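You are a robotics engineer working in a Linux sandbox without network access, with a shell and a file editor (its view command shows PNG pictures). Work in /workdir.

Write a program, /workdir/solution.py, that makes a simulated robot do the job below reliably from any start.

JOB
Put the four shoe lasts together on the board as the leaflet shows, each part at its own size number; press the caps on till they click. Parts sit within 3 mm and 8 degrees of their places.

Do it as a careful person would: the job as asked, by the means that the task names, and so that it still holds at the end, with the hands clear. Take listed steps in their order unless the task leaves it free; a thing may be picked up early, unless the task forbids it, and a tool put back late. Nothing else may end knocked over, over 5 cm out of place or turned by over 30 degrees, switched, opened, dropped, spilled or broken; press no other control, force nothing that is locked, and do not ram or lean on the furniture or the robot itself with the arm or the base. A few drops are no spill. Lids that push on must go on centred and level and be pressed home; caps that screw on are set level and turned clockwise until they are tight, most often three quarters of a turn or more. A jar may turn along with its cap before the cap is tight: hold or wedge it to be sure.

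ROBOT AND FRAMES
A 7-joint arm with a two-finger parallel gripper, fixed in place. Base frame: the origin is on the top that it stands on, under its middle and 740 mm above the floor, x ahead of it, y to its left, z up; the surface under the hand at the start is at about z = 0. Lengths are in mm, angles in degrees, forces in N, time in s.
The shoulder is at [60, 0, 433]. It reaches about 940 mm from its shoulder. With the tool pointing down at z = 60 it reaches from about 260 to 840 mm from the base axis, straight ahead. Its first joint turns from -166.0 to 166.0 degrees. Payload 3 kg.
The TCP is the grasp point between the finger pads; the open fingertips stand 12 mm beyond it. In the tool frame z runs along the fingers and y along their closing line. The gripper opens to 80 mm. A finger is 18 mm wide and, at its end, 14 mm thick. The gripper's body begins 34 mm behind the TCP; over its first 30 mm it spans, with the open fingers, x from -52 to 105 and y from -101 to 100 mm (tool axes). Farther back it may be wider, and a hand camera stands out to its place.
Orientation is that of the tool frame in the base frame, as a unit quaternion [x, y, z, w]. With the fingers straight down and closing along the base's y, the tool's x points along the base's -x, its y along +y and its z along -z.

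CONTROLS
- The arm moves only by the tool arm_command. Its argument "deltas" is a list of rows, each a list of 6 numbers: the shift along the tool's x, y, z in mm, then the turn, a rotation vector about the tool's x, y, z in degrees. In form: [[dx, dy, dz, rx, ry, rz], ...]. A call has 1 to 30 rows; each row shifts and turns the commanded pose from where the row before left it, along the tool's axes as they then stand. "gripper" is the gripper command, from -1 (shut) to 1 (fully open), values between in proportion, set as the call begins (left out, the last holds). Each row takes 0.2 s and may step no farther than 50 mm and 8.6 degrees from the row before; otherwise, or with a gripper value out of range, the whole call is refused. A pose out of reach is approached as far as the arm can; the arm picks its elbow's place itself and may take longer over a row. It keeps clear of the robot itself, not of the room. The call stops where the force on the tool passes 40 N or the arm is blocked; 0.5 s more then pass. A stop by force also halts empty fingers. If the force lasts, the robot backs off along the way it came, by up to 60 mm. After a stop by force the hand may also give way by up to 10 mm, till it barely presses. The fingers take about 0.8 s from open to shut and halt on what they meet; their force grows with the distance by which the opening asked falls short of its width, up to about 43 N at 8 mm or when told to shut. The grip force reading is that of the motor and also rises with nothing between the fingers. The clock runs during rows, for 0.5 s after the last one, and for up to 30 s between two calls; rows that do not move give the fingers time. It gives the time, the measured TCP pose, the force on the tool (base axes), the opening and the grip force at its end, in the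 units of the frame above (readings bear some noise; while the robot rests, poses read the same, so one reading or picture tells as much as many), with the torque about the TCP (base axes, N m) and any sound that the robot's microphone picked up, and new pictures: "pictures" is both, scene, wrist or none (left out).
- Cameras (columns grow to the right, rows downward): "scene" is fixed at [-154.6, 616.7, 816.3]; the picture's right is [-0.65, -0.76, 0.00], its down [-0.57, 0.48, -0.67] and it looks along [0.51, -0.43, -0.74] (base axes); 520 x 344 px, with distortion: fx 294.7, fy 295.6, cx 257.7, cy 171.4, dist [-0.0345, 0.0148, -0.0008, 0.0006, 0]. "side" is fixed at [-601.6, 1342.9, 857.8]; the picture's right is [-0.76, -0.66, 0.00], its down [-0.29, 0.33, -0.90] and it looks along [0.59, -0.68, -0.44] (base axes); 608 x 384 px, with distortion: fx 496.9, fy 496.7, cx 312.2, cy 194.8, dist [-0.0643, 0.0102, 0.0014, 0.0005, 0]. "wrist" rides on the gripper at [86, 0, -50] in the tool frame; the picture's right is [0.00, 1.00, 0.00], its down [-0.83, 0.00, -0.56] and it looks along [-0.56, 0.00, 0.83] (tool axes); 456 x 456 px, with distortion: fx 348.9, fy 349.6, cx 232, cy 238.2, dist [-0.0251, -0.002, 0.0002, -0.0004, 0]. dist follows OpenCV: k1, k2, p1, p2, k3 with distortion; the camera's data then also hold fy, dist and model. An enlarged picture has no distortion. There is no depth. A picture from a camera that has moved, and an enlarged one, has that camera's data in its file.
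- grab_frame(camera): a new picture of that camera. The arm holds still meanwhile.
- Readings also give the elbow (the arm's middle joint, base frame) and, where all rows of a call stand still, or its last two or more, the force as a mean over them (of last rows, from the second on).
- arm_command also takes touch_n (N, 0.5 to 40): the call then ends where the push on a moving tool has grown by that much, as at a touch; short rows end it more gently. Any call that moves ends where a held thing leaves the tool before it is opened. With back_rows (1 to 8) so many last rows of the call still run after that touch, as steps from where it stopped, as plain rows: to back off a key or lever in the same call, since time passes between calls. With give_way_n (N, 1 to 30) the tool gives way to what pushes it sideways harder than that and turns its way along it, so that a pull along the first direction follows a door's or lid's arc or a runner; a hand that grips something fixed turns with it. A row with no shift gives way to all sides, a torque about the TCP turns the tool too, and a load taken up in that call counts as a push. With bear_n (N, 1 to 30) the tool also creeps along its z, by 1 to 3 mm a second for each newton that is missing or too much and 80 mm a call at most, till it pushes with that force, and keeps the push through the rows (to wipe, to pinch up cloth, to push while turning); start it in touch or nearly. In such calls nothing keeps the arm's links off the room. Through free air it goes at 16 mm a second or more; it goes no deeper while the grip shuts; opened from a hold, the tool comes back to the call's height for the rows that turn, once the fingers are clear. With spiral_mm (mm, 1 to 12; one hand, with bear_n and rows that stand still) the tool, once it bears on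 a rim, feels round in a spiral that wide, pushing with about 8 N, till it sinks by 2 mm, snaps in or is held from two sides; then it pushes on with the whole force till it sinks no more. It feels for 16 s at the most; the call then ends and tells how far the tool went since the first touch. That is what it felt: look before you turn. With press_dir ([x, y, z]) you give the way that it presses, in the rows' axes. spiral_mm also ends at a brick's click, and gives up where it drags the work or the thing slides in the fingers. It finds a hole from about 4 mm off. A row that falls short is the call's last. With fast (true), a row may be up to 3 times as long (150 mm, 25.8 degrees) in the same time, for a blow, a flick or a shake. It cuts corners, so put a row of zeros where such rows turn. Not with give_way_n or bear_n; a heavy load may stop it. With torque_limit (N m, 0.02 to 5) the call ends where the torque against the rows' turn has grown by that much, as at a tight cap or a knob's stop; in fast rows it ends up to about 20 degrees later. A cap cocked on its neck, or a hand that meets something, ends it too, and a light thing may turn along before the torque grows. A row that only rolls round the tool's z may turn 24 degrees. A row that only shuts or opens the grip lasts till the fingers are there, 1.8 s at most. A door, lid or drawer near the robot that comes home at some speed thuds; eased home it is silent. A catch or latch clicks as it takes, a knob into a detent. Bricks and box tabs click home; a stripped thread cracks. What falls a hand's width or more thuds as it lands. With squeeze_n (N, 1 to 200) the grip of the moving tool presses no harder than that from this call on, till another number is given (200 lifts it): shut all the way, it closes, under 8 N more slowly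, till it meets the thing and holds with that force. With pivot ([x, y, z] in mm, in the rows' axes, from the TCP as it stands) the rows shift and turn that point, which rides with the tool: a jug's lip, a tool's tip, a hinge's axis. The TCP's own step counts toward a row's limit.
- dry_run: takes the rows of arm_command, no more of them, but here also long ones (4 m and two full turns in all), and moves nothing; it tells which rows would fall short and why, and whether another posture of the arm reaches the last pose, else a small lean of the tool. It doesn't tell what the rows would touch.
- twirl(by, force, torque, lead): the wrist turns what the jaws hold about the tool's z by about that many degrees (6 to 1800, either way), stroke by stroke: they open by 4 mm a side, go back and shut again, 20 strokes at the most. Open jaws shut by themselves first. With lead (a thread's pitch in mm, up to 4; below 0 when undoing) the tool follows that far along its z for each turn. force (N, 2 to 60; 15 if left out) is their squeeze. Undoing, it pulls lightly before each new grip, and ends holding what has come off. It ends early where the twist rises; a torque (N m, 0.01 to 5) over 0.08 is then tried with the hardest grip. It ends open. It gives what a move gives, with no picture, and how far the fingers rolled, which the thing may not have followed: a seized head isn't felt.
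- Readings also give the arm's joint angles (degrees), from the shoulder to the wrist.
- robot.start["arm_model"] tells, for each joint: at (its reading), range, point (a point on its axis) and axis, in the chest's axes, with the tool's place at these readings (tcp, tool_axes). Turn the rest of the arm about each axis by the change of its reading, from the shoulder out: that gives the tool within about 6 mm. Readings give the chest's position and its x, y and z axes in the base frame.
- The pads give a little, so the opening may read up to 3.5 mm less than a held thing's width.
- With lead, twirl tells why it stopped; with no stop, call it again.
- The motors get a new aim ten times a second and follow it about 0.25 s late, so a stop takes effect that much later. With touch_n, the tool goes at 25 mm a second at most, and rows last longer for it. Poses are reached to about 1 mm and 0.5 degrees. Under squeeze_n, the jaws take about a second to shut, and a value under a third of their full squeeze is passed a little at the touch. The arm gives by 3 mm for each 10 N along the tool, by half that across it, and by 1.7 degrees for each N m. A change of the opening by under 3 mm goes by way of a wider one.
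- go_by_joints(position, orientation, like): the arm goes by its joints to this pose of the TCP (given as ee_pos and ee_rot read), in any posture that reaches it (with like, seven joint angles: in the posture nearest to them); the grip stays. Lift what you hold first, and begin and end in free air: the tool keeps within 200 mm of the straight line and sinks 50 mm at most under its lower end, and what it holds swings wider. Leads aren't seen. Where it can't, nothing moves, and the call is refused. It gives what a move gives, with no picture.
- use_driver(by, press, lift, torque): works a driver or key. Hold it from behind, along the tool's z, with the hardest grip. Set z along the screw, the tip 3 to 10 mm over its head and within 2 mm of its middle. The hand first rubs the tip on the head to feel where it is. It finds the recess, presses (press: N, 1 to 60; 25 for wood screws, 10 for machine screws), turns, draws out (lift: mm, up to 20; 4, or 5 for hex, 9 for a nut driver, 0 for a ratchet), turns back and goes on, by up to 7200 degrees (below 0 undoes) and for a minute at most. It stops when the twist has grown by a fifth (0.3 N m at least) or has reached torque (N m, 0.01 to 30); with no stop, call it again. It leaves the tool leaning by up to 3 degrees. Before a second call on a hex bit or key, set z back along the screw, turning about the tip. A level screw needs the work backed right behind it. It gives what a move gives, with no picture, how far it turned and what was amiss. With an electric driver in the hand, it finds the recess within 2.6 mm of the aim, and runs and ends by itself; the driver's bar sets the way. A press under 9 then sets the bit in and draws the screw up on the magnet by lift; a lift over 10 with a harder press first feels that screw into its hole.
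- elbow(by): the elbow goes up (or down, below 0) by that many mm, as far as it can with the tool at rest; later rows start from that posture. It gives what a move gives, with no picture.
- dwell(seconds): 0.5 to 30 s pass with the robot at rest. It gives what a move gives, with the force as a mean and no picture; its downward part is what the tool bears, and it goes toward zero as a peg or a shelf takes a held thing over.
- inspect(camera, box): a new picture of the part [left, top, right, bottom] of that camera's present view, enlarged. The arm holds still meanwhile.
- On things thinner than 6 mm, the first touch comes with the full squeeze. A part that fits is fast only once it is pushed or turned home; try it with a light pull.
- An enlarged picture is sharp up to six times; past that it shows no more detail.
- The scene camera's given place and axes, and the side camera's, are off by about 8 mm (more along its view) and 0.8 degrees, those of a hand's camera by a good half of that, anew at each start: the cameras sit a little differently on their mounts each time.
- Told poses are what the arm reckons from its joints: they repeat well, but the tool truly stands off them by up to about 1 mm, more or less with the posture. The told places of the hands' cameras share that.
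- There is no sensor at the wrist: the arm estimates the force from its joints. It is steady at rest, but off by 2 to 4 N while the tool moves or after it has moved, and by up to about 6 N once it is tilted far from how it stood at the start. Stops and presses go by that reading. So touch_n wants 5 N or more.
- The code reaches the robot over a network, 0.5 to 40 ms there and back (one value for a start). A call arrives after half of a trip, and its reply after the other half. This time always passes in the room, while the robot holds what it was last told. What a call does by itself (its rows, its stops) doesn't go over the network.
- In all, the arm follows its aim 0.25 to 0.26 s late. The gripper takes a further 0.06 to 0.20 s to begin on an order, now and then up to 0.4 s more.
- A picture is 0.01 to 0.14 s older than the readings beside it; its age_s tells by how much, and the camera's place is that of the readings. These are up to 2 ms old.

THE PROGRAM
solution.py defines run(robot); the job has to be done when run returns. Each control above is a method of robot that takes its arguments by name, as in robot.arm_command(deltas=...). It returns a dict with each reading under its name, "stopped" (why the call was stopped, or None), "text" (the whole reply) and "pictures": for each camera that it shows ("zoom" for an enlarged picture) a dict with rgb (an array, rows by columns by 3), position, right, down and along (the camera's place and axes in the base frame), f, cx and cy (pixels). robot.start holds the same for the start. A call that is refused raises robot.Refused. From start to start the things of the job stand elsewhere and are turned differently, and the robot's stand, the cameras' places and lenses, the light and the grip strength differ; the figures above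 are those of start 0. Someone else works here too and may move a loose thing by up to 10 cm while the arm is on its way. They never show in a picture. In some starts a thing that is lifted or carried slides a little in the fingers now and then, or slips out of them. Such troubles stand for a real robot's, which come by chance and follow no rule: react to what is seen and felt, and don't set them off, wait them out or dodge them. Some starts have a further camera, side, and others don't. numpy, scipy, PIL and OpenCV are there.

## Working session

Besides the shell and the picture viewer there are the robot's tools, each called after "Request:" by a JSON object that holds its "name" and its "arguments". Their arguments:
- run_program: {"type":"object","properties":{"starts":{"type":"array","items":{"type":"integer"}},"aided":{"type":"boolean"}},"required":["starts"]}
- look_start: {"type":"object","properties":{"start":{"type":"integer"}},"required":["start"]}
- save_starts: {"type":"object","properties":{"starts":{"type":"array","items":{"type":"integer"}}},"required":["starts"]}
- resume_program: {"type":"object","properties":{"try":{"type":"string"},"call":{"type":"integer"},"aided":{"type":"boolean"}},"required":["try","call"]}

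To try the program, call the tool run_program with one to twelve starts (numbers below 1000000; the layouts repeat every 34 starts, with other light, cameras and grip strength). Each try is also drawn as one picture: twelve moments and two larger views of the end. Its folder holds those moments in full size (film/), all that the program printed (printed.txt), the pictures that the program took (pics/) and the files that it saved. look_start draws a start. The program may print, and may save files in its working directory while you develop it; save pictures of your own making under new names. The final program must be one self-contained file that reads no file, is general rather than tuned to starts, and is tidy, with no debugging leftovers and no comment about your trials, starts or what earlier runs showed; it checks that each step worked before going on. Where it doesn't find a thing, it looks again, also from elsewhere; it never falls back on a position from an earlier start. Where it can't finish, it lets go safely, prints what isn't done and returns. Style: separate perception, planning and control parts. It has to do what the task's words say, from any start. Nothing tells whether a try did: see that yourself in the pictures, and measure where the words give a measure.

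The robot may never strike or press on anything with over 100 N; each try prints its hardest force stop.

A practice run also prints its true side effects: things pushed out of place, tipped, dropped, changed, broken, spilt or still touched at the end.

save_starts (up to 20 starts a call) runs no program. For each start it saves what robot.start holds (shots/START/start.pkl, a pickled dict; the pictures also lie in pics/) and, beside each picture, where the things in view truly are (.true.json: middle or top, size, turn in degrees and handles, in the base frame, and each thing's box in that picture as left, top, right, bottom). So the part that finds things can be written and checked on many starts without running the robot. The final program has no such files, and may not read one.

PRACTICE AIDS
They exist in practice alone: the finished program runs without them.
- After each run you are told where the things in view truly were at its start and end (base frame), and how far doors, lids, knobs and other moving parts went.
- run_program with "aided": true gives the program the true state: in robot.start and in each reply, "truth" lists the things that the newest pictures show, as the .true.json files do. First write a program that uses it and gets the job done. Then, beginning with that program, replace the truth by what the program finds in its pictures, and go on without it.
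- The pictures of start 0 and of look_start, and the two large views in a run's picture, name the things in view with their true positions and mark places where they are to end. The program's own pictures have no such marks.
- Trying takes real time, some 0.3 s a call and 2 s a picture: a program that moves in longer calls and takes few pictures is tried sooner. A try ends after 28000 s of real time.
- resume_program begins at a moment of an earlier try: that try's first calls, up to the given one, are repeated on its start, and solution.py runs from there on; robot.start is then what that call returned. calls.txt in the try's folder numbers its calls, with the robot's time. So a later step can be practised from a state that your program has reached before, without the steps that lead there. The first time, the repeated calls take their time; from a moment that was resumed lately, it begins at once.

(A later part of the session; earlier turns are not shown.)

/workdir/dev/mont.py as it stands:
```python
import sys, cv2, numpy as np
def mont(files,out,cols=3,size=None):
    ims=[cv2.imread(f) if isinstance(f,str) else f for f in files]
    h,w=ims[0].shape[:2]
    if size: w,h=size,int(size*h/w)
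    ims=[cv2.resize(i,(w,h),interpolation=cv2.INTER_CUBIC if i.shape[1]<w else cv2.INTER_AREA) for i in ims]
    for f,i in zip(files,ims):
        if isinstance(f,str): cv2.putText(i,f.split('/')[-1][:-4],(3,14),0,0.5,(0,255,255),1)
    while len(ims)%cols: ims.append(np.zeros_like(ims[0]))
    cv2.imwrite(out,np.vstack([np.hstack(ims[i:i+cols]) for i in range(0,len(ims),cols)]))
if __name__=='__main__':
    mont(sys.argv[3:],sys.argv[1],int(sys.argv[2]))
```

```bash
cd /workdir; cat dev/m2_plan.py
```

```text
# ======================================================================================================================
# Planning
#
# A grasp is the tool's pose in the frame of the thing. A way is a list of tool poses with straight moves between them.
# A posture is the seven joint angles.
# ======================================================================================================================

OPEN = 80.0
STAND_OFF = 100.0
TWIST_MIDDLE = -JOINT_RANGE[6].mean()
HAND_BOXES = [np.array(box, float) for box in (
    [[-21, -101, -150], [21, 101, -34]],    # palm, with the handle and the cable behind it
    [[-52, -18, -82], [-21, 18, -43]],      # block on the palm
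    [[72, -13, -85], [110, 13, -50]],       # camera
    [[21, -13, -99], [82, 13, -68]],        # its stalk
    [[-48, -48, -290], [48, 48, -100]])]    # flange
FOREARM_BOX = np.array([[-55.0, -110.0, -265.0], [55.0, 110.0, 53.0]])
WRIST_BOX = np.array([[0.0, -56.0, -290.0], [136.0, 56.0, -155.0]])


def pointing_down(yaw, pitch=0.0):
    """The tool with its camera looking toward yaw; with pitch above 0 the fingertips lead that way too."""
    return turn(z=yaw) @ turn(y=180.0 - pitch)


def yaw_of(tool):
    return heading(tool[:3, 1]) - 90.0


def bearing_of(tool):
    return heading(tool[:3, 3] - SHOULDER)


def twist_of(tool, near):
    """How far the wrist is wound: the tool's yaw against its bearing from the shoulder."""
    return near + wrapped(yaw_of(tool) - bearing_of(tool) - near)


def around_shoulder(bearing, radius, height=0.0):
    """A pose at this distance from the first joint's axis, with its x pointing away from it."""
    return shift(*SHOULDER[:2], height) @ turn(z=bearing) @ shift(x=radius)


def line(start, goal, count):
    """The poses of a straight move, without its start."""
    step = difference(start, goal)
    return [stepped(start, step * share) for share in np.linspace(0, 1, count + 1)[1:]]


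class Obstacles:
    """All that the arm and its load must keep clear of, as points with a margin each."""

    def __init__(self, scene, without=(), margin=3.0):
        sheet = leaflet_points(np.linspace(-0.5, 0.5, 29)[:, None], np.linspace(0, 1, 21)).reshape(-1, 3)
        strut = box_points(np.array([[-LEAFLET_DEPTH, -20.0, 0.0], [-LEAFLET_LEAN + 30, 20.0, 200.0]]), 20)
        groups = [(carry(scene.leaflet, np.vstack([sheet, strut])), 18.0), (box_points(STAND_BOX, 15), 7.0),
                  (box_points(POST_BOX, 25), 20.0), (box_points(TRUNK_BOX, 24), 5.0)]
        groups += [(carry(peg, corners(PEG_BOX)), margin) for peg in scene.pegs()]
        groups += [(carry(thing.pose, thing.shape.points), margin) for thing in scene.known() if thing not in without]
        self.points = np.vstack([points for points, _ in groups])
        self.margins = np.concatenate([np.full(len(points), room) for points, room in groups])
        self.to_board = inverse(scene.board)
        self.wall = carry(self.to_board @ scene.leaflet, [-LEAFLET_DEPTH, 0.0, 0.0])[0]
        self.tree = KDTree(self.points)

    def _gap(self, frame, box):
        near = self.tree.query_ball_point(carry(frame, box.mean(axis=0)), np.linalg.norm(box[1] - box[0]) / 2 + 30)
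        distances = box_distance(carry(inverse(frame), self.points[near]), box) - self.margins[near]
        outline = carry(self.to_board @ frame, corners(box))
        return min(distances.min(initial=10.0), outline[:, 0].min() - self.wall - 12.0,
                   outline[:, 2].min() + BOARD_TOP - 1.0, box_distance(outline, BOARD_BOX).min() - 1.0)

    def hand_room(self, tool, opening):
        """The least room (mm) beyond the margins that the hand has."""
        return min(self._gap(tool, box) for box in finger_boxes(opening) + HAND_BOXES)

    def wrist_room(self, joints):
        return min(map(self._gap, arm_frames(joints), (FOREARM_BOX, WRIST_BOX)))

    def room(self, tool, opening, load=None, joints=None):
        """The same for hand, wrist and load, which is a held thing's pose in the tool frame and its box."""
        joints = easiest_posture([tool])[1] if joints is None else joints
        if joints is None:
            return -np.inf
        load_room = self._gap(tool @ load[0], load[1]) if load else np.inf
        return min(self.hand_room(tool, opening), self.wrist_room(joints), load_room)


def strain(joints):
    """How awkward a posture is, by its swung elbow, its wound wrist and the joints near their ends."""
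    margin = np.minimum(joints - JOINT_RANGE[:, 0], JOINT_RANGE[:, 1] - joints)
    cost = (joints[..., 2] / 60) ** 2 + (joints[..., 4] / 100) ** 2 + ((np.maximum(0, 10 - margin) / 6) ** 2).sum(-1)
    return np.where((margin > 1.5).all(axis=-1), cost, np.inf)


def easiest_posture(way):
    """The least strain with which the arm can follow a way, and the posture at its end (None if it can't)."""
    options = np.array([postures(tool) for tool in way])
    cost = strain(options).max(axis=0)
    return cost.min(), options[-1, cost.argmin()] if np.isfinite(cost.min()) else None


def swings(start, goal, twists):
    """Ways round the shoulder from start to goal, the most direct one first. twists: the wrist's at both ends."""
    first, last = (np.array([bearing_of(tool), np.linalg.norm((tool[:3, 3] - SHOULDER)[:2]), tool[2, 3], twist, share])
                   for tool, twist, share in zip((start, goal), twists, (0, 1)))
    leans = [turn(z=-yaw_of(tool)) @ pose(rotation=tool[:3, :3]) for tool in (start, goal)]
    lean = difference(*leans)
    for height, radii in itertools.product((0, 170, 230, 310, 390), ((0, 900), (330, 900), (330, 500), (330, 380))):
        ends = [np.r_[end[0], np.clip(end[1], *radii), max(end[2], height), end[3:]] for end in (first, last)]
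        way = []
        for one, other in itertools.pairwise([first, *ends, last]):
            span = other - one
            length = np.linalg.norm([np.radians(span[0]) * max(one[1], other[1]), span[1], span[2]])
            angle = np.hypot(span[0] + span[3], np.linalg.norm(lean[3:]) * span[4])
            count = int(np.ceil(max(length / 44, angle / 8) - 1e-6))
            way += [around_shoulder(*station[:3]) @ turn(z=station[3]) @ stepped(leans[0], lean * station[4])
                    for station in np.linspace(one, other, count + 1)[1:]]
        yield way or [goal]


def free_swings(joints, goal, obstacles, opening, load=None):
    """A few swings from a posture to a pose that are within reach and have room all the way."""
    start = tool_of(joints)
    twist = twist_of(start, -joints[4] - joints[6])
    needed = min(0.0, obstacles.room(start, opening, load, joints), obstacles.room(goal, opening, load)) - 1.0
    windings = sorted(twist_of(goal, TWIST_MIDDLE) + np.array([-360, 0, 360]), key=lambda end: abs(end - TWIST_MIDDLE))
    for end in (end for end in windings if abs(end - TWIST_MIDDLE) < 200):
        yield from itertools.islice((way for way in swings(start, goal, (twist, end))
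                                     if all(obstacles.room(tool, opening, load) >= needed for tool in way)), 2)


def cut_up(start, goal, step):
    """The postures from one to another, without the first, so close that no joint turns by more than the step."""
    return np.linspace(start, goal, int(np.ceil(np.abs(goal - start).max() / step)) + 1)[1:]


def relaxed_postures(joints, obstacles, opening, load=None):
    """Easy postures nearby to which the arm can go by its joints with room all the way."""
    start = tool_of(joints)
    twist = np.clip(twist_of(start, -joints[4] - joints[6]), -100, 190)
    needed = min(0.0, obstacles.room(start, opening, load, joints)) - 1.0
    for radius, height in ((np.linalg.norm((start[:3, 3] - SHOULDER)[:2]), 170), (370, 190), (360, 280), (380, 420)):
        tool = around_shoulder(bearing_of(start), np.clip(radius, 360, 600), max(height, start[2, 3]))
        _, goal = easiest_posture([tool @ pointing_down(twist)])
        if goal is not None and all(obstacles.room(tool_of(between), opening, load, between) >= needed
                                    for between in cut_up(joints, goal, 4)):
            yield goal


@dataclass(eq=False)
class Grasp:
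    """A way to hold a thing. One that fits serves for assembling it, the others only for moving it."""
    tool: np.ndarray
    opening: float
    width: float
    cost: float
    fits: bool = True


def pinch(position, yaw, pitch, roll=0.0):
    """The tool whose fingertips meet at this position."""
    return shift(*position) @ pointing_down(yaw, pitch) @ turn(x=roll) @ shift(z=-12.0)


def cap_grasps():
    grasps = []
    for yaw, pitch in itertools.product(range(0, 360, 10), (0, -15, 15, -30, 30, -42, 42, -55, 55)):
        slant = np.sin(np.radians(pitch))
        tool = pinch((0, 0, 2.2 + (9 - 7 * abs(slant)) * abs(slant)), yaw, pitch) @ shift(x=-7 * slant)
        grasps.append(Grasp(tool, 40.0, 2 * CAP_RADIUS, abs(pitch) / 10, abs(pitch) <= 30))
    return grasps


def part_grasps(kind, size):
    """Grasps across the part, best low down and near its centre of mass, with the camera facing the joint."""
    length, height = last_length(size), joint_height(size)
    if kind == HEEL:
        spots = [(-0.19 * length, height - 32, 0), (-0.19 * length, height - 27, 0.7), (-0.19 * length, height - 21, 1.6), (-13.0, height - 26, 2)]
    else:
        spots = [(0.135 * length, height / 2 - 11.2, 0), (0.135 * length, height / 3 + 2, 2), (0.27 * length, 9.0, 3)]
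    grasps = []
    for (x, z, cost), yaw, pitch, roll in itertools.product(spots, (0, 180), (0, -15, 15, -30, 30, -45, 45), (0, -9, 9)):
        _, half, _, top, _, exponent = last_profile(size, JOINT + (x + np.array([0.0, 9.0])) / length)
        width = 2 * (half * (1 - (z / top) ** exponent) ** (1 / exponent)).max()
        facing = (yaw == 180) == (kind == HEEL)
        fits = roll == 0 and abs(pitch) <= 30 and (kind == HEEL or (facing and cost < 3 and pitch <= 15))
        for room in (18.0, 9.0):
            grasps.append(Grasp(pinch((x, 0, z), yaw, pitch, roll), min(OPEN, 2 * half.max() + room), width,
                                cost + abs(pitch) / 10 + abs(roll) / 2 + 2 * (not facing) + (room < 18), fits))
    return grasps


@lru_cache(maxsize=None)
def grasps_of(kind, size):
    return cap_grasps() if kind == CAP else part_grasps(kind, size)


def backed_off(tool):
    return tool @ shift(z=-STAND_OFF)


def approach(tool):
    """The way straight in to a pose from its stand-off."""
    return [backed_off(tool)] + line(backed_off(tool), tool, 4)


def approach_cost(tool, opening, obstacles, slack=0.0):
    """The strain of going straight in to a pose; infinite where the hand has no room or the arm does not reach."""
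    way = approach(tool)
    if any(obstacles.hand_room(step, opening) < -slack for step in way[::-1]):
        return np.inf
    cost, joints = easiest_posture(way[::2])
    return cost if joints is not None and obstacles.wrist_room(joints) >= 0 else np.inf


def goal_of(scene, thing):
    """Where a thing is to end."""
    if thing.kind == HEEL:
        return scene.lane(thing.size)
    heel = scene.thing(HEEL, thing.size).pose
    if thing.kind == FOREPART:
        return heel @ shift(x=0.8)
    return heel @ shift(peg_x(thing.size), 0, seat_height(thing.size))


def goals_for(scene, thing, tool_in_thing):
    """The poses in which a held thing may end: a cap may be turned about its pin to suit the hand."""
    if thing.kind != CAP:
        return [goal_of(scene, thing)]
    return [goal_of(scene, thing) @ turn(z=yaw - yaw_of(tool_in_thing)) for yaw in (180, 0, 135, 225, 90, 270)]


def best_first(options, extra_cost):
    """The options of (cost, option) pairs by their cost plus an extra one, which is only worked out when needed."""
    queue = [(cost, number, False, option) for number, (cost, option) in enumerate(options)]
    heapq.heapify(queue)
    while queue:
        cost, number, complete, option = heapq.heappop(queue)
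        if complete:
            yield option
        elif np.isfinite(cost := cost + extra_cost(option)):
            heapq.heappush(queue, (cost, number, True, option))


def pick_plans(scene, thing, fitting, obstacles=None):
    """Grasps with which the thing can be taken and, if fitting is asked for, assembled; the best one first."""
    obstacles = obstacles or Obstacles(scene, without=[thing])

    def effort(grasp):
        cost = approach_cost(thing.pose @ grasp.tool, grasp.opening, obstacles)
        if fitting and np.isfinite(cost):
            costs = (approach_cost(goal @ grasp.tool, grasp.width + 10, obstacles, slack=1.5)
                     for goal in goals_for(scene, thing, grasp.tool))
            cost += next(filter(np.isfinite, costs), np.inf)
        return cost / 3

    grasps = [grasp for grasp in grasps_of(thing.kind, thing.size) if grasp.fits or not fitting]
    return best_first([(grasp.cost + 2.5 * thing.tried.count(grasp), grasp) for grasp in grasps], effort)


def blockers(scene, thing):
    """The loose neighbours without any one of which the thing could be taken."""
    near = [other for other in scene.known(but=thing)
            if not other.placed and np.linalg.norm(other.centre - thing.centre) < 200]
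    return [other for other in near
            if next(pick_plans(scene, thing, False, Obstacles(scene, without=[thing, other])), None)]


def free_spots(scene, thing):
    """Upright poses for a thing on the table, with room all round and handy for the next grasp; near ones first."""
    others = Obstacles(scene, without=[thing]).points[:, :2]
    others = np.vstack([others, carry(scene.board, box_points(BOARD_BOX, 30))[:, :2]])
    table = ConvexHull(scene.table).equations
    spots = []
    for angle, radius in itertools.product(range(-130, 131, 5), range(320, 660, 30)):
        frame = around_shoulder(angle, radius)
        room = np.linalg.norm(others - frame[:2, 3], axis=1).min()
        if room > 85 and (table[:, :2] @ frame[:2, 3] + table[:, 2]).max() < 15:
            spots.append((np.linalg.norm(frame[:3, 3] - thing.centre) + abs(radius - 450) - 6 * min(room, 140), frame))
    ahead = 180 * (thing.kind == HEEL)
    return [frame @ turn(z=yaw + ahead) @ shift(*-thing.shape.centre[:2])
            for _, frame in sorted(spots, key=lambda spot: spot[0])[:12] for yaw in (120, 90, 180, 0)]


def viewpoints(point, distance, yaws, obstacles):
    """Tool poses from which the camera has a point in the middle of its picture, the handiest first."""
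    tools = []
    for yaw, pitch in itertools.product(yaws, (-15, 0, -30)):
        camera = pointing_down(yaw, pitch) @ TOLD_MOUNT
        tool = shift(*(point - distance * camera[:3, 2] - camera[:3, 3])) @ pointing_down(yaw, pitch)
        tools.append((abs(pitch + 10) / 10 + abs(wrapped(yaw - yaws[0])) / 60, tool))

    def effort(tool):
        return easiest_posture([tool])[0] if obstacles.room(tool, OPEN) >= 0 else np.inf

    return best_first(tools, effort)
```

```bash
cd /workdir; cat dev/m3_ctrl.py; cat dev/m4_dev.py; cat dev/build.sh
```

```text
# ======================================================================================================================
# Control
# ======================================================================================================================

IN_HAND = np.array([3.0, 0.5, 3.0, 0.7, 6.0, 0.7])
SURVEY_HEIGHT, CARRY_HEIGHT = 460.0, 105.0
ATTEMPTS = 6
OUT_OF_REACH = "out of reach"


class Trouble(Exception):
    """A step did not work."""


class Moved(Trouble):
    """A thing is not where it was seen."""


def grip_command(opening):
    return 2 * min(opening, OPEN) / OPEN - 1


class Arm:
    """Moves, grips and looks. Keeps track of the commanded pose, since the robot takes steps relative to it."""

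    def __init__(self, robot):
        self.robot = robot
        self.mount_error, self.gains = np.zeros(6), np.ones(3)
        self._read(robot.start)
        self.aim = self.pose

    def _read(self, reply):
        self.reply = reply
        self.pose = pose(reply["ee_pos"], Rotation.from_quat(reply["ee_rot"]).as_matrix())
        self.opening, self.joints = reply["width"], np.array(reply["joint angles"])
        self.heard = " ".join(row for row in reply["text"].splitlines() if row.startswith("heard"))

    def _rows(self, way):
        return [difference(one, other).tolist() for one, other in itertools.pairwise([self.aim] + way)]

    def reaches(self, way):
        stride = int(np.ceil(len(way) / 29))
        try:
            text = self.robot.dry_run(deltas=self._rows(way[::-stride][::-1]))["text"]
        except self.robot.Refused:
            return False
        if "every row is in reach" not in text: log(" DRY", self.joints, len(way), way[-1][:3, 3], text[-230:])  #DEV
        return "every row is in reach" in text

    def take_posture(self, goal):
        """Go by the joints, in legs so short that the robot has no cause for a detour. Returns if it got there."""
        for joints in cut_up(self.joints, goal, 40):
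            tool = tool_of(joints)
            q0, t0 = self.joints, self.reply["time"]  #DEV
            try:
                self._read(self.robot.go_by_joints(position=tool[:3, 3].tolist(), like=joints.tolist(),
                                                   orientation=Rotation.from_matrix(tool[:3, :3]).as_quat().tolist()))
            except self.robot.Refused:
                log(" REFUSED", self.joints, joints, tool[:3, 3])  #DEV
                return False
            dev_swing(self, q0, t0, joints)  #DEV
            self.aim = self.pose if self.reply["stopped"] else tool
            if self.reply["stopped"]:
                raise Trouble(f"the arm stopped: {self.reply['stopped']}")
        return True

    def follow(self, way, **options):
        """Go through the poses and settle. Returns why the arm stopped on the way, or None."""
        steps = []
        for one, other in itertools.pairwise([self.aim] + way):
            step = difference(one, other)
            steps += line(one, other, int(max(np.linalg.norm(step[:3]) / 49, np.linalg.norm(step[3:]) / 8.5)) + 1)
        steps.append(steps[-1])
        for first in range(0, len(steps), 30):
            part = steps[first:first + 30]
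            self._read(self.robot.arm_command(deltas=self._rows(part), **options))
            self.aim = part[-1]
            if self.reply["stopped"] or OUT_OF_REACH in self.reply["text"]:
                self.aim = self.pose
                log(" STOP", self.reply["ee_pos"], self.reply["contact_force"], self.opening, (self.reply["stopped"] or self.reply["text"][-200:])[:70])  #DEV
                return self.reply["stopped"] or OUT_OF_REACH
        return None

    def move(self, way, **options):
        stop = self.follow(way, **options)
        if stop:
            raise Trouble(f"the arm stopped: {stop}")

    def withdraw(self, way):
        """Go as far along a way as the arm reaches."""
        stop = self.follow(way)
        if stop not in (None, OUT_OF_REACH):
            raise Trouble(f"the arm stopped: {stop}")

    def grip(self, opening):
        self._read(self.robot.arm_command(deltas=[[0.0] * 6] * 2, gripper=grip_command(opening)))

    def look(self):
        view = View(self.robot.grab_frame(camera="wrist")["pictures"]["wrist"], self.opening)
        view.calibrate(self.mount_error)
        view.balance(self.gains)
        self.aim = self.pose = view.tool
        keep(self, view)  #DEV
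        return view


class Job:
    def __init__(self, robot):
        self.arm = Arm(robot)
        self.scene = None
        self.current, self.held, self.in_hand = None, None, None

    # ---- Getting about -----------------------------------------------------------------------------------------------

    def surroundings(self):
        """The obstacles, the opening and the load for a move through free air."""
        load = (self.in_hand, self.held.shape.box) if self.held else None
        return Obstacles(self.scene, without=[self.held], margin=10.0), self.arm.opening, load

    def relax(self):
        """Undo the swing of elbow and wrist that the arm gathers in long moves and in tight places."""
        arm = self.arm
        for _ in range(2):
            if abs(arm.joints[2]) < 35 and abs(arm.joints[4]) < 50:
                return
            log(" relax", arm.joints, arm.pose[:3, 3])  #DEV
            goal = next(relaxed_postures(arm.joints, *self.surroundings()), None)
            if goal is None or not arm.take_posture(goal):
                roomy = around_shoulder(bearing_of(arm.pose), 360, max(arm.pose[2, 3], 200))
                way = next(free_swings(arm.joints, roomy @ turn(z=-bearing_of(arm.pose)) @ pose(rotation=arm.pose[:3, :3]),
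                                       *self.surroundings()), None)
                log(" relax by way of", way and way[-1][:3, 3])  #DEV
                arm.withdraw(way or [arm.pose])

    def go_to(self, way):
        """Go to the first pose of a way if the arm can follow the rest from there. Returns whether it did."""
        self.relax()
        for swing in free_swings(self.arm.joints, way[0], *self.surroundings()):
            if self.arm.reaches(swing + way[1:]):
                self.arm.move(swing)
                return True
        return False

    def look_at(self, point, distance, yaws=None):
        """A picture of a point, by preference taken from the robot's side; None if there is no place for that."""
        yaws = heading(point - SHOULDER) + np.arange(0, 360, 30) if yaws is None else yaws
        if self.arm.opening < OPEN - 5:
            self.arm.grip(OPEN)
        for tool in itertools.islice(viewpoints(point, distance, yaws, Obstacles(self.scene, margin=25.0)), 6):
            if self.go_to([tool]):
                return self.arm.look()
        return None

    # ---- Finding things ----------------------------------------------------------------------------------------------

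    def survey(self):
        """Sweep the table from high up, find the board and the leaflet, and calibrate the camera on the board."""
        arm = self.arm
        arm.withdraw([shift(z=SURVEY_HEIGHT - arm.pose[2, 3]) @ arm.pose])
        side = 1 if arm.joints[0] < 0 else -1
        views = []
        for pitch, bearings in ((-20, np.arange(-120, 121, 40)), (-5, np.arange(100, -101, -40))):
            for bearing in side * bearings:
                tool = around_shoulder(bearing, 385, SURVEY_HEIGHT) @ pointing_down(0, pitch)
                arm.withdraw(next(swings(arm.pose, tool, (twist_of(arm.pose, -arm.joints[6]), 0))))
                views.append(arm.look())
            arm.gains = grey_gains(views)
            for view in views:
                view.balance(arm.gains)
            board = rough_board(views)
            if board is not None:
                break
        else:
            raise Trouble("the board was not found")
        board, arm.mount_error, _ = fit_board_and_mount(views, board, arm.mount_error)
        self.scene = Scene(board, find_leaflet(views, board))
        self.scene.find_parts(views)
        for yaw in heading(board[:3, 0]) + np.array([180, 270, 360]):
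            views.append(self.look_at(carry(board, [10.0, 0.0, 0.0]), 310, yaw + np.array([0, -20, 20])))
        views = [view for view in views if view]
        board, arm.mount_error, agreeing = fit_board_and_mount(views, board, arm.mount_error)
        log("mount", arm.mount_error, agreeing, len(views), board[:2, 3], heading(board[:, 0]))  #DEV
        if agreeing < 600:
            raise Trouble("the outlines on the board were not recognised")
        self.scene = Scene(board, find_leaflet(views, board))
        self.scene.find_parts(views)
        self.scene.find_caps(views)
        self.scene.note_table()
        log("missing", [str(t) for t in self.scene.missing()])  #DEV

    def search(self, thing):
        """Look for a missing thing: first from three sides where it was last seen, then all over the table."""
        places = [(around_shoulder(bearing, radius)[:3, 3], bearing + side)
                  for radius, side, bearings in ((190, 180, range(-100, 101, 50)), (420, 0, range(120, -121, -40)),
                                                 (720, 0, range(-125, 126, 25)), (420, 120, range(100, -101, -40)))
                  for bearing in bearings]
        if thing.last_seen is not None:
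            places = [(thing.last_seen, heading(thing.last_seen - SHOULDER) + side) for side in (0, 180, 90)] + places
        for point, yaw in places:
            view = self.look_at(point, 380, yaw + np.arange(0, 360, 30))
            log("search", thing, point, bool(view))  #DEV
            if view:
                self.scene.update(view)
            if thing.pose is not None:
                return
        raise Trouble("it was not found")

    # ---- Taking and letting go ---------------------------------------------------------------------------------------

    def reach_for(self, thing, fitting):
        """Go to the stand-off of the best grasp that the arm reaches. Returns that grasp, or None."""
        for grasp in itertools.islice(pick_plans(self.scene, thing, fitting), 8):
            if self.go_to(approach(thing.pose @ grasp.tool)[::2]):
                return grasp
        return None

    def take(self, thing, grasp):
        arm, scene = self.arm, self.scene
        planned = thing.pose
        log("take", thing, thing.pose[:3, 3], "cost", grasp.cost, grasp.fits, "t", arm.reply["time"])  #DEV
        scene.update(arm.look())
        if thing.pose is None or np.abs(difference(planned, thing.pose)).max() > 12:
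            raise Moved("it is no longer where it was")
        log(" hover", difference(planned, thing.pose), arm.joints)  #DEV
        tool = thing.pose @ grasp.tool
        if approach_cost(tool, grasp.opening, Obstacles(scene, without=[thing]), slack=2.0) == np.inf:
            raise Moved("something is in the way")
        arm.grip(grasp.opening)
        arm.move([backed_off(tool), tool @ shift(z=-70)])
        arm.move([tool], touch_n=12)
        match = scene.match([arm.look()], thing, thing.pose, reaches=(4, 2, 1.5))
        log(" at grasp", difference(thing.pose, match.pose), match.support, match.in_sight, difference(tool, arm.pose))  #DEV
        if match.support < 0.3 or np.abs(difference(thing.pose, match.pose)).max() > 5:
            raise Moved("it is not between the fingers")
        thing.pose = match.pose
        in_hand = inverse(grasp.tool)
        in_hand[[0, 2], 3] = (inverse(arm.pose) @ thing.pose)[[0, 2], 3]
        arm.grip(0.0)
        log(" width", arm.opening, grasp.width, arm.reply["gripper_force"])  #DEV
        if not -5 < arm.opening - grasp.width < 4:
            raise Trouble("the fingers did not close on it")
        self.held, self.in_hand = thing, in_hand
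        thing.tried.append(grasp)
        arm.withdraw([shift(z=10) @ tool, shift(z=10) @ backed_off(tool)])

    def measure_load(self, view):
        """Measure how the held thing sits in the fingers."""
        thing, tool = self.held, view.tool
        slack = IN_HAND * (0.5 if thing.kind == CAP else 1)
        slides = ([0, 0, 0], [0, 6, 0], [6, 0, 0], [-6, 0, 0], [0, 0, 12], [0, 0, -12], [0, 12, 0], [0, 6, 12], [0, 6, -12])
        best = Match(tool @ self.in_hand)
        for x, z, pitch in slides:
            start = tool @ shift(x, 0, z + 12) @ turn(y=pitch) @ shift(z=-12) @ self.in_hand
            match = self.scene.match([view], thing, start, slack=slack, axes=tool[:3, :3], reaches=(5, 2.5, 1.5, 1.5))
            best = max(best, match, key=lambda one: one.support)
            if best.support > (0.55 if thing.kind == CAP else 0.8):
                break
        log(" in hand", difference(tool @ self.in_hand, best.pose), best.support, best.in_sight, self.arm.opening)  #DEV
        if best.support < 0.45:
            raise Trouble("it has shifted in the fingers")
        thing.pose, self.in_hand = best.pose, inverse(tool) @ best.pose

    def holding(self, frame):
        """The tool pose that brings the held thing to this pose."""
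        return frame @ inverse(self.in_hand)

    def load_error(self, frame):
        return difference(frame, self.arm.pose @ self.in_hand)

    def bring(self, goals, hover):
        """Carry the held thing to the first of the goals that is in reach, and hold it at hover from there."""
        obstacles = Obstacles(self.scene, without=[self.held], margin=0.0)
        for goal in goals:
            low, end = self.holding(goal @ hover), self.holding(goal)
            high = shift(z=max(0.0, CARRY_HEIGHT - (goal @ hover)[2, 3])) @ low
            if approach_cost(end, self.arm.opening + 10, obstacles) < np.inf and self.go_to([high, low, end]):
                self.arm.move([low])
                return goal
        raise Trouble("no place for it is in reach")

    def release(self, frame):
        """Open, and back out from the thing that now has this pose."""
        self.held.pose, self.held = frame, None
        self.arm.grip(self.arm.opening + 12)
        self.arm.withdraw([backed_off(self.arm.pose)])

    def set_down(self):
        """Put the held thing on a free spot of the table."""
        thing = self.held
        spot = self.bring(free_spots(self.scene, thing), shift(z=25))
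        log(" set down", thing, spot[:3, 3], heading(spot[:, 0]))  #DEV
        self.arm.follow([self.holding(spot @ shift(z=-1.0))], touch_n=10)
        self.release(spot)
        self.scene.update(self.arm.look())

    # ---- The three steps of the leaflet ------------------------------------------------------------------------------

    def fit_heel(self, heel):
        """Lower the heel over its peg."""
        arm, scene = self.arm, self.scene
        hover = shift(z=PEG_BOX[1, 2] + 8)
        self.bring([goal_of(scene, heel)], hover)
        for offset in ((0, 0), (0, 0), (1.2, 0), (-1.2, 0), (0, 1.2), (0, -1.2)):
            view = arm.look()
            self.measure_load(view)
            board = board_in_view(view, scene.board, view.clutter(scene.known()))
            log(" board", difference(scene.board, board), arm.joints)  #DEV
            goal = board @ shift(y=LANE_Y[heel.size])
            arm.move([self.holding(goal @ shift(*offset, -4) @ hover)])
            arm.follow([self.holding(goal @ shift(*offset, -0.7))], touch_n=12)
            self.measure_load(arm.look())
            log(" seated", self.load_error(goal), arm.reply["contact_force"])  #DEV
            if self.load_error(goal)[2] < 3:
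                self.release(goal)
                return self.confirm(heel)
            arm.move([shift(z=hover[2, 3] - self.load_error(goal)[2]) @ arm.pose, self.holding(goal @ hover)])
        raise Trouble("it does not go on its peg")

    def fit_forepart(self, forepart):
        """Slide the forepart's tenon down the dovetail of its heel."""
        arm, scene = self.arm, self.scene
        heel, top = scene.thing(HEEL, forepart.size), joint_height(forepart.size)
        hover = shift(22, 0, top + 6)
        self.bring([goal_of(scene, forepart)], hover)
        for offset in ((0, 0), (0.5, 0), (0, 0.6), (0, -0.6), (-0.4, 0), (1.0, 0)):
            view = arm.look()
            forepart.pose = view.tool @ self.in_hand
            self.measure_load(view)
            match = scene.match([view], heel, heel.pose, reaches=(3, 1.5, 1.5))
            log(" heel", difference(heel.pose, match.pose), match.support, match.in_sight, arm.joints)  #DEV
            if match.support < 0.5:
                raise Trouble("its heel is not on the peg")
            heel.pose = match.pose
            goal = goal_of(scene, forepart)
            aim = goal @ shift(*offset)
            for height in (top + 6, top + 3, top + 0.8):
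                arm.move([self.holding(aim @ shift(z=height))])
                arm.look()
                log(" over", self.load_error(aim @ shift(z=height)))  #DEV
            blocked = arm.follow([self.holding(aim @ shift(z=top - 6.5))], touch_n=10)
            self.measure_load(arm.look())
            log(" entry", self.load_error(goal @ shift(z=top)), arm.reply["contact_force"])  #DEV
            if not blocked and abs(self.load_error(goal)[4]) < 3:
                arm.follow([self.holding(goal @ shift(z=-0.5))], touch_n=12)
                log(" seated", self.load_error(goal), arm.reply["contact_force"])  #DEV
                if self.load_error(goal)[2] < 4:
                    self.release(goal)
                    return self.confirm(forepart)
            arm.move([shift(z=top + 8 - self.load_error(goal)[2]) @ arm.pose, self.holding(goal @ hover)])
        raise Trouble("it does not go into the dovetail")

    def fit_cap(self, cap):
        """Press the cap on its pin till it clicks."""
        arm, scene = self.arm, self.scene
        hover = shift(z=PIN_HEIGHT + 22)
        goal = self.bring(goals_for(scene, cap, inverse(self.in_hand)), hover)
        for depth in (9, 12, 14):
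            view = arm.look()
            self.measure_load(view)
            seat = scene.match([view], Thing(SEAT, cap.size), goal, reaches=(3, 1.5, 1))
            log(" seat", difference(goal, seat.pose), seat.support, seat.in_sight)  #DEV
            aim = seat.pose if seat.support > 0.5 else goal
            arm.move([self.holding(aim @ shift(z=PIN_HEIGHT + 3))])
            arm.follow([self.holding(aim @ shift(z=-depth))], touch_n=32)
            log(" pressed", self.load_error(aim), arm.reply["contact_force"], arm.heard)  #DEV
            if "snap" in arm.heard or "click" in arm.heard:
                arm.follow([self.holding(aim)])
                self.release(aim)
                return self.confirm(cap)
            arm.move([self.holding(aim @ hover)])
        raise Trouble("it does not click")

    def confirm(self, thing):
        """Check in a picture that the thing is at its place."""
        match = self.scene.match([self.arm.look()], thing, thing.pose, reaches=(3, 1.5, 1.5))
        error = difference(thing.pose, match.pose)
        log(" confirm", thing, error, match.support, match.in_sight)  #DEV
        thing.placed = match.support > 0.45 and np.linalg.norm(error[:2]) < 2.5
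        if not thing.placed:
            raise Trouble("it does not sit at its place")
        thing.pose = match.pose

    # ---- The whole job -----------------------------------------------------------------------------------------------

    def advance(self, due):
        """Assemble one of the things that are due or, if none is ready for that, make one ready."""
        for self.current in due:
            grasp = self.current.pose is not None and self.reach_for(self.current, fitting=True)
            if grasp:
                self.take(self.current, grasp)
                return {HEEL: self.fit_heel, FOREPART: self.fit_forepart, CAP: self.fit_cap}[self.held.kind](self.held)
        thing = self.current = due[0]
        thing.failures += 1
        if thing.pose is None:
            return self.search(thing)
        for loose in itertools.chain([thing], blockers(self.scene, thing)):
            grasp = self.reach_for(loose, fitting=False)
            if grasp:
                self.take(loose, grasp)
                return self.set_down()
        thing.last_seen, thing.pose = thing.centre, None
        raise Trouble("no grasp reaches it")

    def recover(self):
        """Get to a state with empty fingers in free air, and see what lies below."""
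        arm, thing = self.arm, self.held
        if thing and arm.opening < 8:
            thing.last_seen, thing.pose, self.held = arm.pose[:3, 3] * [1, 1, 0], None, None
        if self.held:
            arm.follow([shift(z=max(0.0, CARRY_HEIGHT - (arm.pose @ self.in_hand)[2, 3])) @ arm.pose])
            return self.set_down()
        arm.grip(max(arm.opening, 30) + 10)
        if arm.pose[2, 3] < 125:
            arm.follow([arm.pose @ shift(z=arm.pose[2, 3] - 135)])
        self.scene.update(arm.look())

    def do_step(self, kind):
        scene = self.scene
        while True:
            due = [thing for thing in scene.things if thing.kind == kind and not thing.placed
                   and thing.failures < ATTEMPTS and (kind == HEEL or scene.thing(HEEL, thing.size).placed)]
            if not due:
                return
            try:
                self.advance(sorted(due, key=lambda thing: thing.failures))
            except Trouble as trouble:
                print(f"{self.current}: {trouble}")
                log(f"TROUBLE {self.current}: {trouble}")  #DEV
                self.current.failures += 0.5 if isinstance(trouble, Moved) else 1
                self.recover()

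    def work(self):
        self.survey()
        for kind in (HEEL, FOREPART, CAP):
            self.do_step(kind)


def run(robot):
    job = Job(robot)
    try:
        job.work()
    except Trouble as trouble:
        print(trouble)
    finally:  #DEV
        dump(job)  #DEV
    left = [str(thing) for thing in job.scene.things if not thing.placed] if job.scene else ["everything"]
    print("Not done: " + ", ".join(left) if left else "All four lasts are together.")


import pickle, time
_LOG = []; _VIEWS = []
def log(*a):
    with np.printoptions(precision=2, suppress=True, linewidth=200):
        _LOG.append(" ".join(f"{x:.2f}" if isinstance(x, float) else str(x) for x in a))
    open("log.txt", "a").write(_LOG[-1] + "\n")
_JOB = []
def keep(arm, view):
    import copy
    job = _JOB[0] if _JOB else None
    st = None
    if job and job.scene:
        st = dict(things=[(t.kind, t.size, t.pose, t.placed) for t in job.scene.things], board=job.scene.board, leaflet=job.scene.leaflet,
                  held=job.held and (job.held.kind, job.held.size), in_hand=job.in_hand)
    pic = dict(rgb=view.raw.astype(np.uint8), f=view.focal[0], fy=view.focal[1], cx=view.middle[0] + .5, cy=view.middle[1] + .5, dist=view.distortion,
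               position=view.told[:3, 3], right=view.told[:3, 0], down=view.told[:3, 1], along=view.told[:3, 2])
    _VIEWS.append(dict(pic=pic, opening=arm.opening, mount=arm.mount_error, gains=arm.gains, state=st, t=arm.reply["time"]))
    log(f"  [view {len(_VIEWS) - 1} t={arm.reply['time']}]")
def dump(job):
    pickle.dump(_VIEWS, open("views.pkl", "wb"))
_init = Job.__init__
def _new(self, robot):
    _init(self, robot); _JOB.append(self)
Job.__init__ = _new
def dev_swing(arm, q0, t0, goal):
    dq = arm.joints - q0
    pts = np.array([tool_of(q0 + dq * s)[:3, 3] for s in np.linspace(0, 1, 12)])
    want = 0.8 + max(np.linalg.norm(np.diff(pts, axis=0), axis=1).sum() / 260, np.abs(dq).max() / 43)
    took = arm.reply["time"] - t0
    if arm.reply["stopped"] or np.abs(arm.joints - goal).max() > 8:
        log(" SWING", q0, goal, arm.joints, arm.reply["stopped"], arm.opening)
    log(f"  [swing {took:.1f} {want:.1f}]")
cd /workdir; cat dev/m0_head.py dev/m1_perc.py dev/m2_plan.py dev/m3_ctrl.py dev/m4_dev.py > dev/sol.py
if [ "$1" = final ]; then cat dev/m0_head.py dev/m1_perc.py dev/m2_plan.py dev/m3_ctrl.py | grep -v '#DEV$' > solution.py; else cp dev/sol.py solution.py; fi
python -c "import sys; sys.path.insert(0,'dev'); import sol"
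```

```bash
cd /workdir; ls runs | tail -30; for s in 3 20 27; do echo "=== $s"; grep -v '^  \[' runs/016_start$s/log.txt | grep -E 'TROUBLE|take|in hand|set down|missing|STOP|search' | cut -c1-170 | head -70; done
```

```text
009_start2
009_start20
009_start27
009_start3
009_start6
009_start9
010_start11
010_start6
011_start11
011_start17
012_start0
012_start1
012_start11
012_start6
013_start6
014_start0
014_start1
014_start18
014_start2
014_start20
014_start3
014_start6
014_start9
015_start6
016_start1
016_start12
016_start20
016_start27
016_start3
016_start4
=== 3
missing []
take heel 21 [ 311.33 -451.53    0.  ] cost 0.00 True t 62.30
 in hand [-0.29  0.19 -0.4  -0.    0.39  0.07] 0.99 0.37 37.40
 STOP [337.4, 117.7, 44.3] [0.6, -0.6, 1.0] 37.40 stopped in row 2: the force on the tool changed by as much as was aske
 in hand [ 0.06  0.02  0.   -0.02 -0.1  -0.01] 0.95 0.48 37.40
take heel 23 [247.31 194.88  -0.  ] cost 0.00 True t 87.10
 in hand [-0.13  0.28 -0.12  0.08  0.23  0.15] 1.00 0.38 38.50
 STOP [339.8, 26.3, 47.7] [0.1, 0.8, 2.0] 38.50 stopped in row 2: the force on the tool changed by as much as was aske
 in hand [-0.03  0.06 -0.01  0.02  0.1  -0.01] 0.95 0.48 38.50
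take heel 25 [  98.47 -361.06   -0.  ] cost 0.00 True t 113.90
 in hand [-0.21  0.18 -0.36  0.04  0.32  0.06] 0.99 0.40 40.00
 in hand [-0.18  0.04 -0.14  0.04  0.21 -0.03] 0.97 0.48 40.00
take heel 27 [239.25 414.69   0.  ] cost 0.00 True t 137.00
 in hand [-0.32  0.22 -0.4  -0.11  0.5   0.14] 0.99 0.48 41.40
 in hand [-0.13 -0.02 -0.01 -0.15  0.25 -0.01] 0.97 0.55 41.40
take forepart 21 [368.04 382.55  -0.  ] cost 0.00 True t 166.30
 in hand [-0.18 -0.   -0.05 -0.06 -0.17 -0.01] 0.99 0.37 45.10
 in hand [ 0.03 -0.01  0.   -0.04 -0.23  0.  ] 0.99 0.32 45.10
take forepart 23 [ 460.8  -373.05   -0.  ] cost 0.00 True t 197.60
 in hand [ 0.25 -0.03 -0.42  0.04 -0.32  0.03] 0.96 0.30 47.70
 in hand [-0.01  0.    0.04  0.02  0.05  0.01] 0.96 0.26 47.70
take forepart 25 [ 53.27 298.82  -0.  ] cost 0.00 True t 229.00
 in hand [-0.14  0.02 -0.35 -0.07 -7.9  -0.04] 0.42 0.26 49.60
TROUBLE forepart 25: it has shifted in the fingers
 set down forepart 25 [ 129.92 -430.55    0.  ] 45.00
 STOP [146.1, -415.3, 33.1] [-0.7, 0.1, 0.9] 49.20 stopped in row 2: the force on the tool changed by as much as was aske
take forepart 27 [ 367.23 -289.28   -0.  ] cost 0.00 True t 263.90
 in hand [ 0.16 -0.01 -0.53  0.11 -0.66  0.03] 0.96 0.28 52.90
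 in hand [ 0.08  0.02 -0.09  0.08 -0.27  0.01] 0.96 0.23 52.90
take forepart 25 [ 130.74 -431.07    0.  ] cost 1.00 True t 294.10
 in hand [ 0.36  0.14 -0.48  0.08 -0.56 -0.08] 1.00 0.30 50.30
 in hand [ 0.02  0.02  0.    0.04 -0.06 -0.02] 0.99 0.25 50.30
 STOP [286.0, -65.5, 43.5] [1.3, -0.3, 2.2] 50.30 stopped in row 3: the force on the tool changed by as much as was aske
take cap 21 [440.25 334.85  -0.  ] cost 0.00 True t 328.40
 in hand [ 0.12  0.19 -0.56 -1.7   0.98  0.  ] 0.92 0.47 18.90
take cap 23 [ 473.45 -265.47   -0.  ] cost 0.00 True t 354.10
 in hand [ 0.06  0.17 -0.55 -1.73  0.63 -0.  ] 0.91 0.45 19.20
take cap 27 [537.25 333.22  -0.  ] cost 3.00 True t 385.80
 in hand [-0.1   0.16 -0.76  0.37  0.31 -0.  ] 0.89 0.52 19.20
TROUBLE cap 25: no grasp reaches it
search cap 25 [ 497.87 -219.58    5.5 ] True
TROUBLE cap 25: no grasp reaches it
TROUBLE cap 25: no grasp reaches it
=== 20
missing []
take heel 21 [ 318.48 -230.69   -0.  ] cost 0.00 True t 56.20
 in hand [ 0.15 -0.16  0.15 -0.02 -0.05 -0.08] 1.00 0.37 37.10
 in hand [-0.11 -0.01  0.02  0.07  0.26  0.01] 0.90 0.52 37.10
take heel 23 [189.48 661.42  -0.  ] cost 0.00 True t 81.10
 in hand [-0.   -0.16 -0.09 -0.05  0.22 -0.05] 0.99 0.37 38.20
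 in hand [ 0.01 -0.01  0.15  0.02  0.12 -0.  ] 0.95 0.49 38.20
take heel 25 [ 175.09 -212.54   -0.  ] cost 0.70 True t 103.60
 in hand [-0.22 -0.24 -0.15 -0.1   0.28 -0.12] 0.99 0.42 38.90
 in hand [ 0.02 -0.01  0.11 -0.01  0.05 -0.01] 0.95 0.52 38.90
take heel 27 [148.27 542.95   0.  ] cost 0.00 True t 125.90
 in hand [-0.3  -0.19 -0.3   0.02  0.38 -0.09] 0.99 0.41 41.40
 STOP [394.8, -8.1, 53.6] [-0.1, -2.2, 0.1] 41.40 stopped in row 2: the force on the tool changed by as much as was aske
 in hand [-0.07 -0.03  0.04 -0.04  0.14  0.01] 0.99 0.48 41.40
take forepart 21 [556.53 595.45  -0.  ] cost 3.50 True t 150.00
 in hand [ 0.76  0.37 -0.72  0.05 -0.9  -0.23] 0.99 0.53 43.20
 in hand [ 0.27  0.05 -0.19  0.   -0.3  -0.02] 0.99 0.46 43.20
take forepart 23 [ 461.13 -234.22   -0.  ] cost 0.00 True t 185.10
 in hand [ 0.16  0.32 -0.06 -0.07 -0.2  -0.21] 0.96 0.30 47.50
 in hand [ 0.03  0.02 -0.01 -0.05 -0.08 -0.02] 0.95 0.25 47.50
take forepart 27 [ 457.89 -143.44   -0.  ] cost 0.00 True t 220.10
 in hand [ 0.38  0.34 -0.35  0.05 -0.42 -0.19] 0.97 0.29 52.60
 in hand [ 0.08  0.04 -0.12  0.02 -0.14 -0.01] 0.96 0.25 52.60
TROUBLE forepart 25: no grasp reaches it
search forepart 25 [594.69 409.23  28.4 ] True
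TROUBLE forepart 25: no grasp reaches it
TROUBLE forepart 25: no grasp reaches it
take cap 21 [281.55 442.97  -0.  ] cost 0.00 True t 261.80
 in hand [-0.05 -0.15 -0.58  1.82 -0.66  0.  ] 0.92 0.50 19.40
take cap 23 [ 346.01 -306.57   -0.  ] cost 0.00 True t 289.40
 in hand [-0.    0.02 -0.68 -1.43  0.   -0.  ] 0.93 0.49 19.40
take cap 25 [ 205.75 -318.94    0.  ] cost 0.00 True t 315.90
 in hand [-0.18 -0.14 -0.51  1.33 -1.58 -0.  ] 0.92 0.48 19.10
take cap 27 [418.5  465.85  -0.  ] cost 0.00 True t 343.30
 in hand [ 0.48 -0.07  0.25  0.16  0.91 -0.  ] 0.79 0.52 19.10
=== 27
missing []
take heel 21 [ 413.42 -423.3    -0.  ] cost 0.00 True t 52.80
 in hand [-0.07  0.4   0.05  0.05 -0.17  0.27] 0.99 0.40 37.20
 in hand [ 0.11  0.08  0.07 -0.01  0.02  0.07] 0.93 0.54 37.20
take heel 23 [163.77 427.67   0.  ] cost 0.00 True t 78.10
 in hand [ 2.58  0.3  -6.75 -0.01  1.64  0.16] 0.98 0.52 36.20
 in hand [-0.5  -0.02 -0.57  0.05  0.49 -0.01] 0.96 0.58 36.10
take heel 25 [ 292.89 -123.89    0.  ] cost 0.00 True t 103.20
 in hand [-0.16  0.18 -0.2  -0.02  0.04  0.08] 0.99 0.40 39.80
 in hand [-0.18  0.06 -0.08 -0.04  0.38 -0.  ] 0.94 0.51 39.80
take heel 27 [309.57 677.16  -0.  ] cost 0.00 True t 134.70
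 in hand [-0.18  0.27  0.02 -0.14 -0.01  0.2 ] 0.99 0.45 41.40
 STOP [394.5, -7.3, 53.6] [0.6, -0.4, 1.2] 41.40 stopped in row 2: the force on the tool changed by as much as was aske
 in hand [ 0.02  0.05  0.05 -0.05  0.05  0.03] 0.97 0.52 41.40
take forepart 21 [408.35 389.11  -0.  ] cost 0.00 True t 167.60
 STOP [413.6, 407.1, 135.9] [0.7, -0.2, -0.2] 0.00 stopped in row 5: the held thing left the tool; the commanded pose is 
TROUBLE forepart 21: the arm stopped: stopped in row 5: the held thing left the tool; the commanded pose is now the measured one
take forepart 23 [ 390.58 -210.46   -0.  ] cost 0.00 True t 186.30
 in hand [ 0.19 -0.21  0.09  0.01  0.89  0.22] 0.93 0.45 47.40
 in hand [-0.14 -0.04  0.19  0.04  0.48  0.08] 0.95 0.41 47.40
take forepart 25 [262.11 556.95  -0.  ] cost 0.00 True t 218.10
 in hand [ 0.11 -0.03  0.01 -0.01 -0.88 -0.06] 0.96 0.40 50.30
 in hand [-0.39 -0.16  2.76 -0.14  0.88 -0.04] 0.87 0.32 50.20
 STOP [336.7, 85.5, 89.1] [0.3, 2.0, 1.5] 50.20 stopped in row 1: the force on the tool changed by as much as was aske
 in hand [ 0.45 -0.63 -0.11  0.1   4.55  0.44] 0.85 0.39 49.30
 in hand [-1.18 -0.11  2.84  0.13  7.13  0.1 ] 0.89 0.46 49.30
 in hand [-0.69  0.1   0.67  0.07  0.98 -0.05] 0.90 0.49 49.30
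 in hand [-0.3   0.04  2.95  0.07  2.54 -0.02] 0.81 0.44 49.20
 STOP [342.0, 83.9, 83.7] [-3.1, 0.7, 0.9] 49.00 stopped in row 1: the force on the tool changed by as much as was aske
 in hand [ 3.86  0.06  8.05  0.15  5.35 -0.05] 0.69 0.42 49.00
 STOP [347.2, 85.4, 85.6] [-0.7, -0.4, -0.5] 48.80 stopped in row 2: the force on the tool changed by as much as was aske
 in hand [-1.86  0.02  5.68  0.2  13.89 -0.03] 0.72 0.47 48.80
 in hand [ 0.78  0.25  0.1   0.5   4.71 -0.06] 0.83 0.59 48.80
 STOP [351.4, 85.6, 83.9] [0.4, 1.0, 1.3] 48.80 stopped in row 2: the force on the tool changed by as much as was aske
 in hand [ 0.  0.  0.  0. -0.  0.] 0.00 0.00 48.80
TROUBLE forepart 25: it has shifted in the fingers
```

```bash
cd /workdir; cat dev/dbg.py; cat dev/p5.py; ls dev pics shots | head -120
```

```text
import sys,time,pickle; sys.path.insert(0,'dev')
import sol
from sol import *
from mont import mont
sol.log=lambda *a:None
np.set_printoptions(suppress=True,linewidth=200,precision=2)
_c={}
def load(run,k):
    if run not in _c: _c[run]=pickle.load(open(f'runs/{run}/views.pkl','rb'))
    d=_c[run][k]; v=View(d['pic'],d['opening']); v.opening=d['opening']; last=_c[run][-1]
    v.calibrate(last['mount']); v.balance(last['gains']); st=d['state']; sc=held=None
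    if st:
        sc=Scene(st['board'],st['leaflet'])
        for t,(a,b,p,pl) in zip(sc.things,st['things']): t.pose,t.placed=p,pl
        if st['held']: held=sc.thing(*st['held']); held.pose=v.tool@st['in_hand']
    return v,sc,held
def draw(v,items,scale=1.5,gain=1.3,reach=2):
    im=cv2.resize((v.rgb*gain).clip(0,255).astype(np.uint8)[...,::-1],None,fx=scale,fy=scale,interpolation=cv2.INTER_CUBIC)
    for th,T,hid in items:
        P,N,g,_=measure_outline(v,th,T,reach,np.zeros_like(v.green) if hid is None else hid)
        for p,n,e in zip(P,N,g):
            a=(v.project(p)+.5)*scale-.5
            if np.isfinite(e):
                b=(v.project(p+n*e*5)+.5)*scale-.5; cv2.line(im,tuple(np.round(a).astype(int)),tuple(np.round(b).astype(int)),(0,0,255) if e>0 else (255,200,0),1)
            else: cv2.circle(im,tuple(np.round(a).astype(int)),1,(255,0,255),-1)
    return im
def show(run,ks,out='pics/a.png',cols=3,scale=1.1,gain=1.3,model=True):
    ims=[]
    for k in ks:
        v,sc,held=load(run,k); im=draw(v,[(t,t.pose,sc.hidden(v,t)) for t in sc.known()] if sc and model else [],scale,gain)
        cv2.putText(im,str(k),(4,16),0,.6,(0,255,255),1); ims.append(im)
    mont(ims,out,cols)
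if __name__=='__main__': show(sys.argv[1],list(map(int,sys.argv[2:])))
import sys,time,pickle; sys.path.insert(0,'dev')
from sol import *
np.set_printoptions(suppress=True,linewidth=200,precision=2)
D=pickle.load(open('/tmp/sv.pkl','rb'))
for s,(V,b,lf,tr) in D.items():
    sc=Scene(b,lf); sc.find_parts(V); sc.find_caps(V); out=[]; t=time.time()
    for th in sc.things:
        if th.pose is None: out.append('-'); continue
        g=next(pick_plans(sc,th,True),None)
        if g is None:
            g=next(pick_plans(sc,th,False),None); out.append('MOVE' if g else 'NONE')
        else: out.append(f'{g.cost:.1f}')
        th.pose=goal_of(sc,th); th.placed=True
    print(s,out,round(time.time()-t,1))
dev:
board0.pkl
board0b.pkl
build.sh
cam.py
dbg.py
ex1.py
ex2.py
ex3.py
ex4.py
ex5.py
ex6.py
ex7.py
exlib.py
fitshape.py
fitshape2.py
kin.py
m0_head.py
m1_perc.py
m2_plan.py
m3_ctrl.py
m4_dev.py
mont.py
old
p1.py
p2.py
p3.py
p4.py
p5.py
p6.py
refit.py
shape0.pkl
shape1.pkl
sol.py
t1.py
t2.py
t3.py
t4.py
t5.py
t6.py
t7.py
t8.py

pics:
a.png
b.png
c.png
d.png
m_scene.png
m_scene2.png
m_scene3.png
m_wrist.png

shots:
0
1
10
11
12
13
14
15
16
17
18
19
2
20
21
22
23
24
25
26
27
28
29
3
30
31
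32
33
34
35
4
5
6
7
8
9
```

```bash
cd /workdir; ls runs/016_start27 runs/016_start27/film; python dev/dbg.py 016_start20 0 1 2 3 4 5; cat shots/20/pics/000_scene.true.json | head -60
```

```text
runs/016_start27:
calls.txt
film
film.png
log.txt
pics
printed.txt
solution.py
views.pkl

runs/016_start27/film:
00_0s.png
01_20s.png
02_39s.png
03_54s.png
04_74s.png
05_91s.png
06_109s.png
07_134s.png
08_163s.png
09_186s.png
10_226s.png
11_263s.png
{"time_s": 0.0, "things": [{"name": "heel block", "centre": [344.0, -240.0, 30.0], "size": [40.0, 56.0, 60.0], "yaw": -110.0, "tilt": 0, "foot_top_z": [0.0, 60.0], "box": [333, 108, 346, 124]}, {"name": "last forepart", "centre": [591.0, 594.0, 25.0], "size": [50.0, 93.0, 51.0], "yaw": 88.0, "tilt": 0, "foot_top_z": [0.0, 51.0], "box": [147, 193, 165, 214]}, {"name": "heel block", "centre": [216.0, 651.0, 32.0], "size": [42.0, 61.0, 63.0], "yaw": -112.0, "tilt": 0, "foot_top_z": [0.0, 63.0], "box": [204, 275, 222, 299]}, {"name": "last forepart", "centre": [493.0, -260.0, 27.0], "size": [53.0, 101.0, 54.0], "yaw": 53.0, "tilt": 0, "foot_top_z": [0.0, 54.0], "box": [308, 93, 321, 108]}, {"name": "heel block", "centre": [180.0, -245.0, 33.0], "size": [45.0, 66.0, 66.0], "yaw": -171.0, "tilt": 0, "foot_top_z": [0.0, 66.0], "box": [362, 123, 377, 141]}, {"name": "last forepart", "centre": [598.0, 411.0, 28.0], "size": [56.0, 109.0, 56.0], "yaw": -74.0, "tilt": 0, "foot_top_z": [0.0, 56.0], "box": [178, 159, 204, 181]}, {"name": "heel block", "centre": [179.0, 527.0, 35.0], "size": [47.0, 72.0, 69.0], "yaw": -118.0, "tilt": 0, "foot_top_z": [0.0, 69.0], "box": [240, 251, 259, 280]}, {"name": "last forepart", "centre": [411.0, -124.0, 30.0], "size": [59.0, 117.0, 59.0], "yaw": -111.0, "tilt": 0, "foot_top_z": [0.0, 59.0], "box": [301, 108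, 320, 133]}, {"name": "size cap", "centre": [281.0, 443.0, 6.0], "size": [20.0, 20.0, 11.0], "yaw": -121.0, "tilt": 0, "foot_top_z": [0.0, 11.0], "box": [240, 225, 246, 232]}, {"name": "size cap", "centre": [417.0, 466.0, 6.0], "size": [20.0, 20.0, 11.0], "yaw": -166.0, "tilt": 0, "foot_top_z": [0.0, 11.0], "box": [210, 206, 216, 212]}, {"name": "leaflet", "centre": [591.0, 130.0, 133.0], "size": [420.0, 193.0, 265.0], "yaw": -90.0, "tilt": 0, "foot_top_z": [0.0, 265.0], "box": [185, 56, 291, 176]}]}
```

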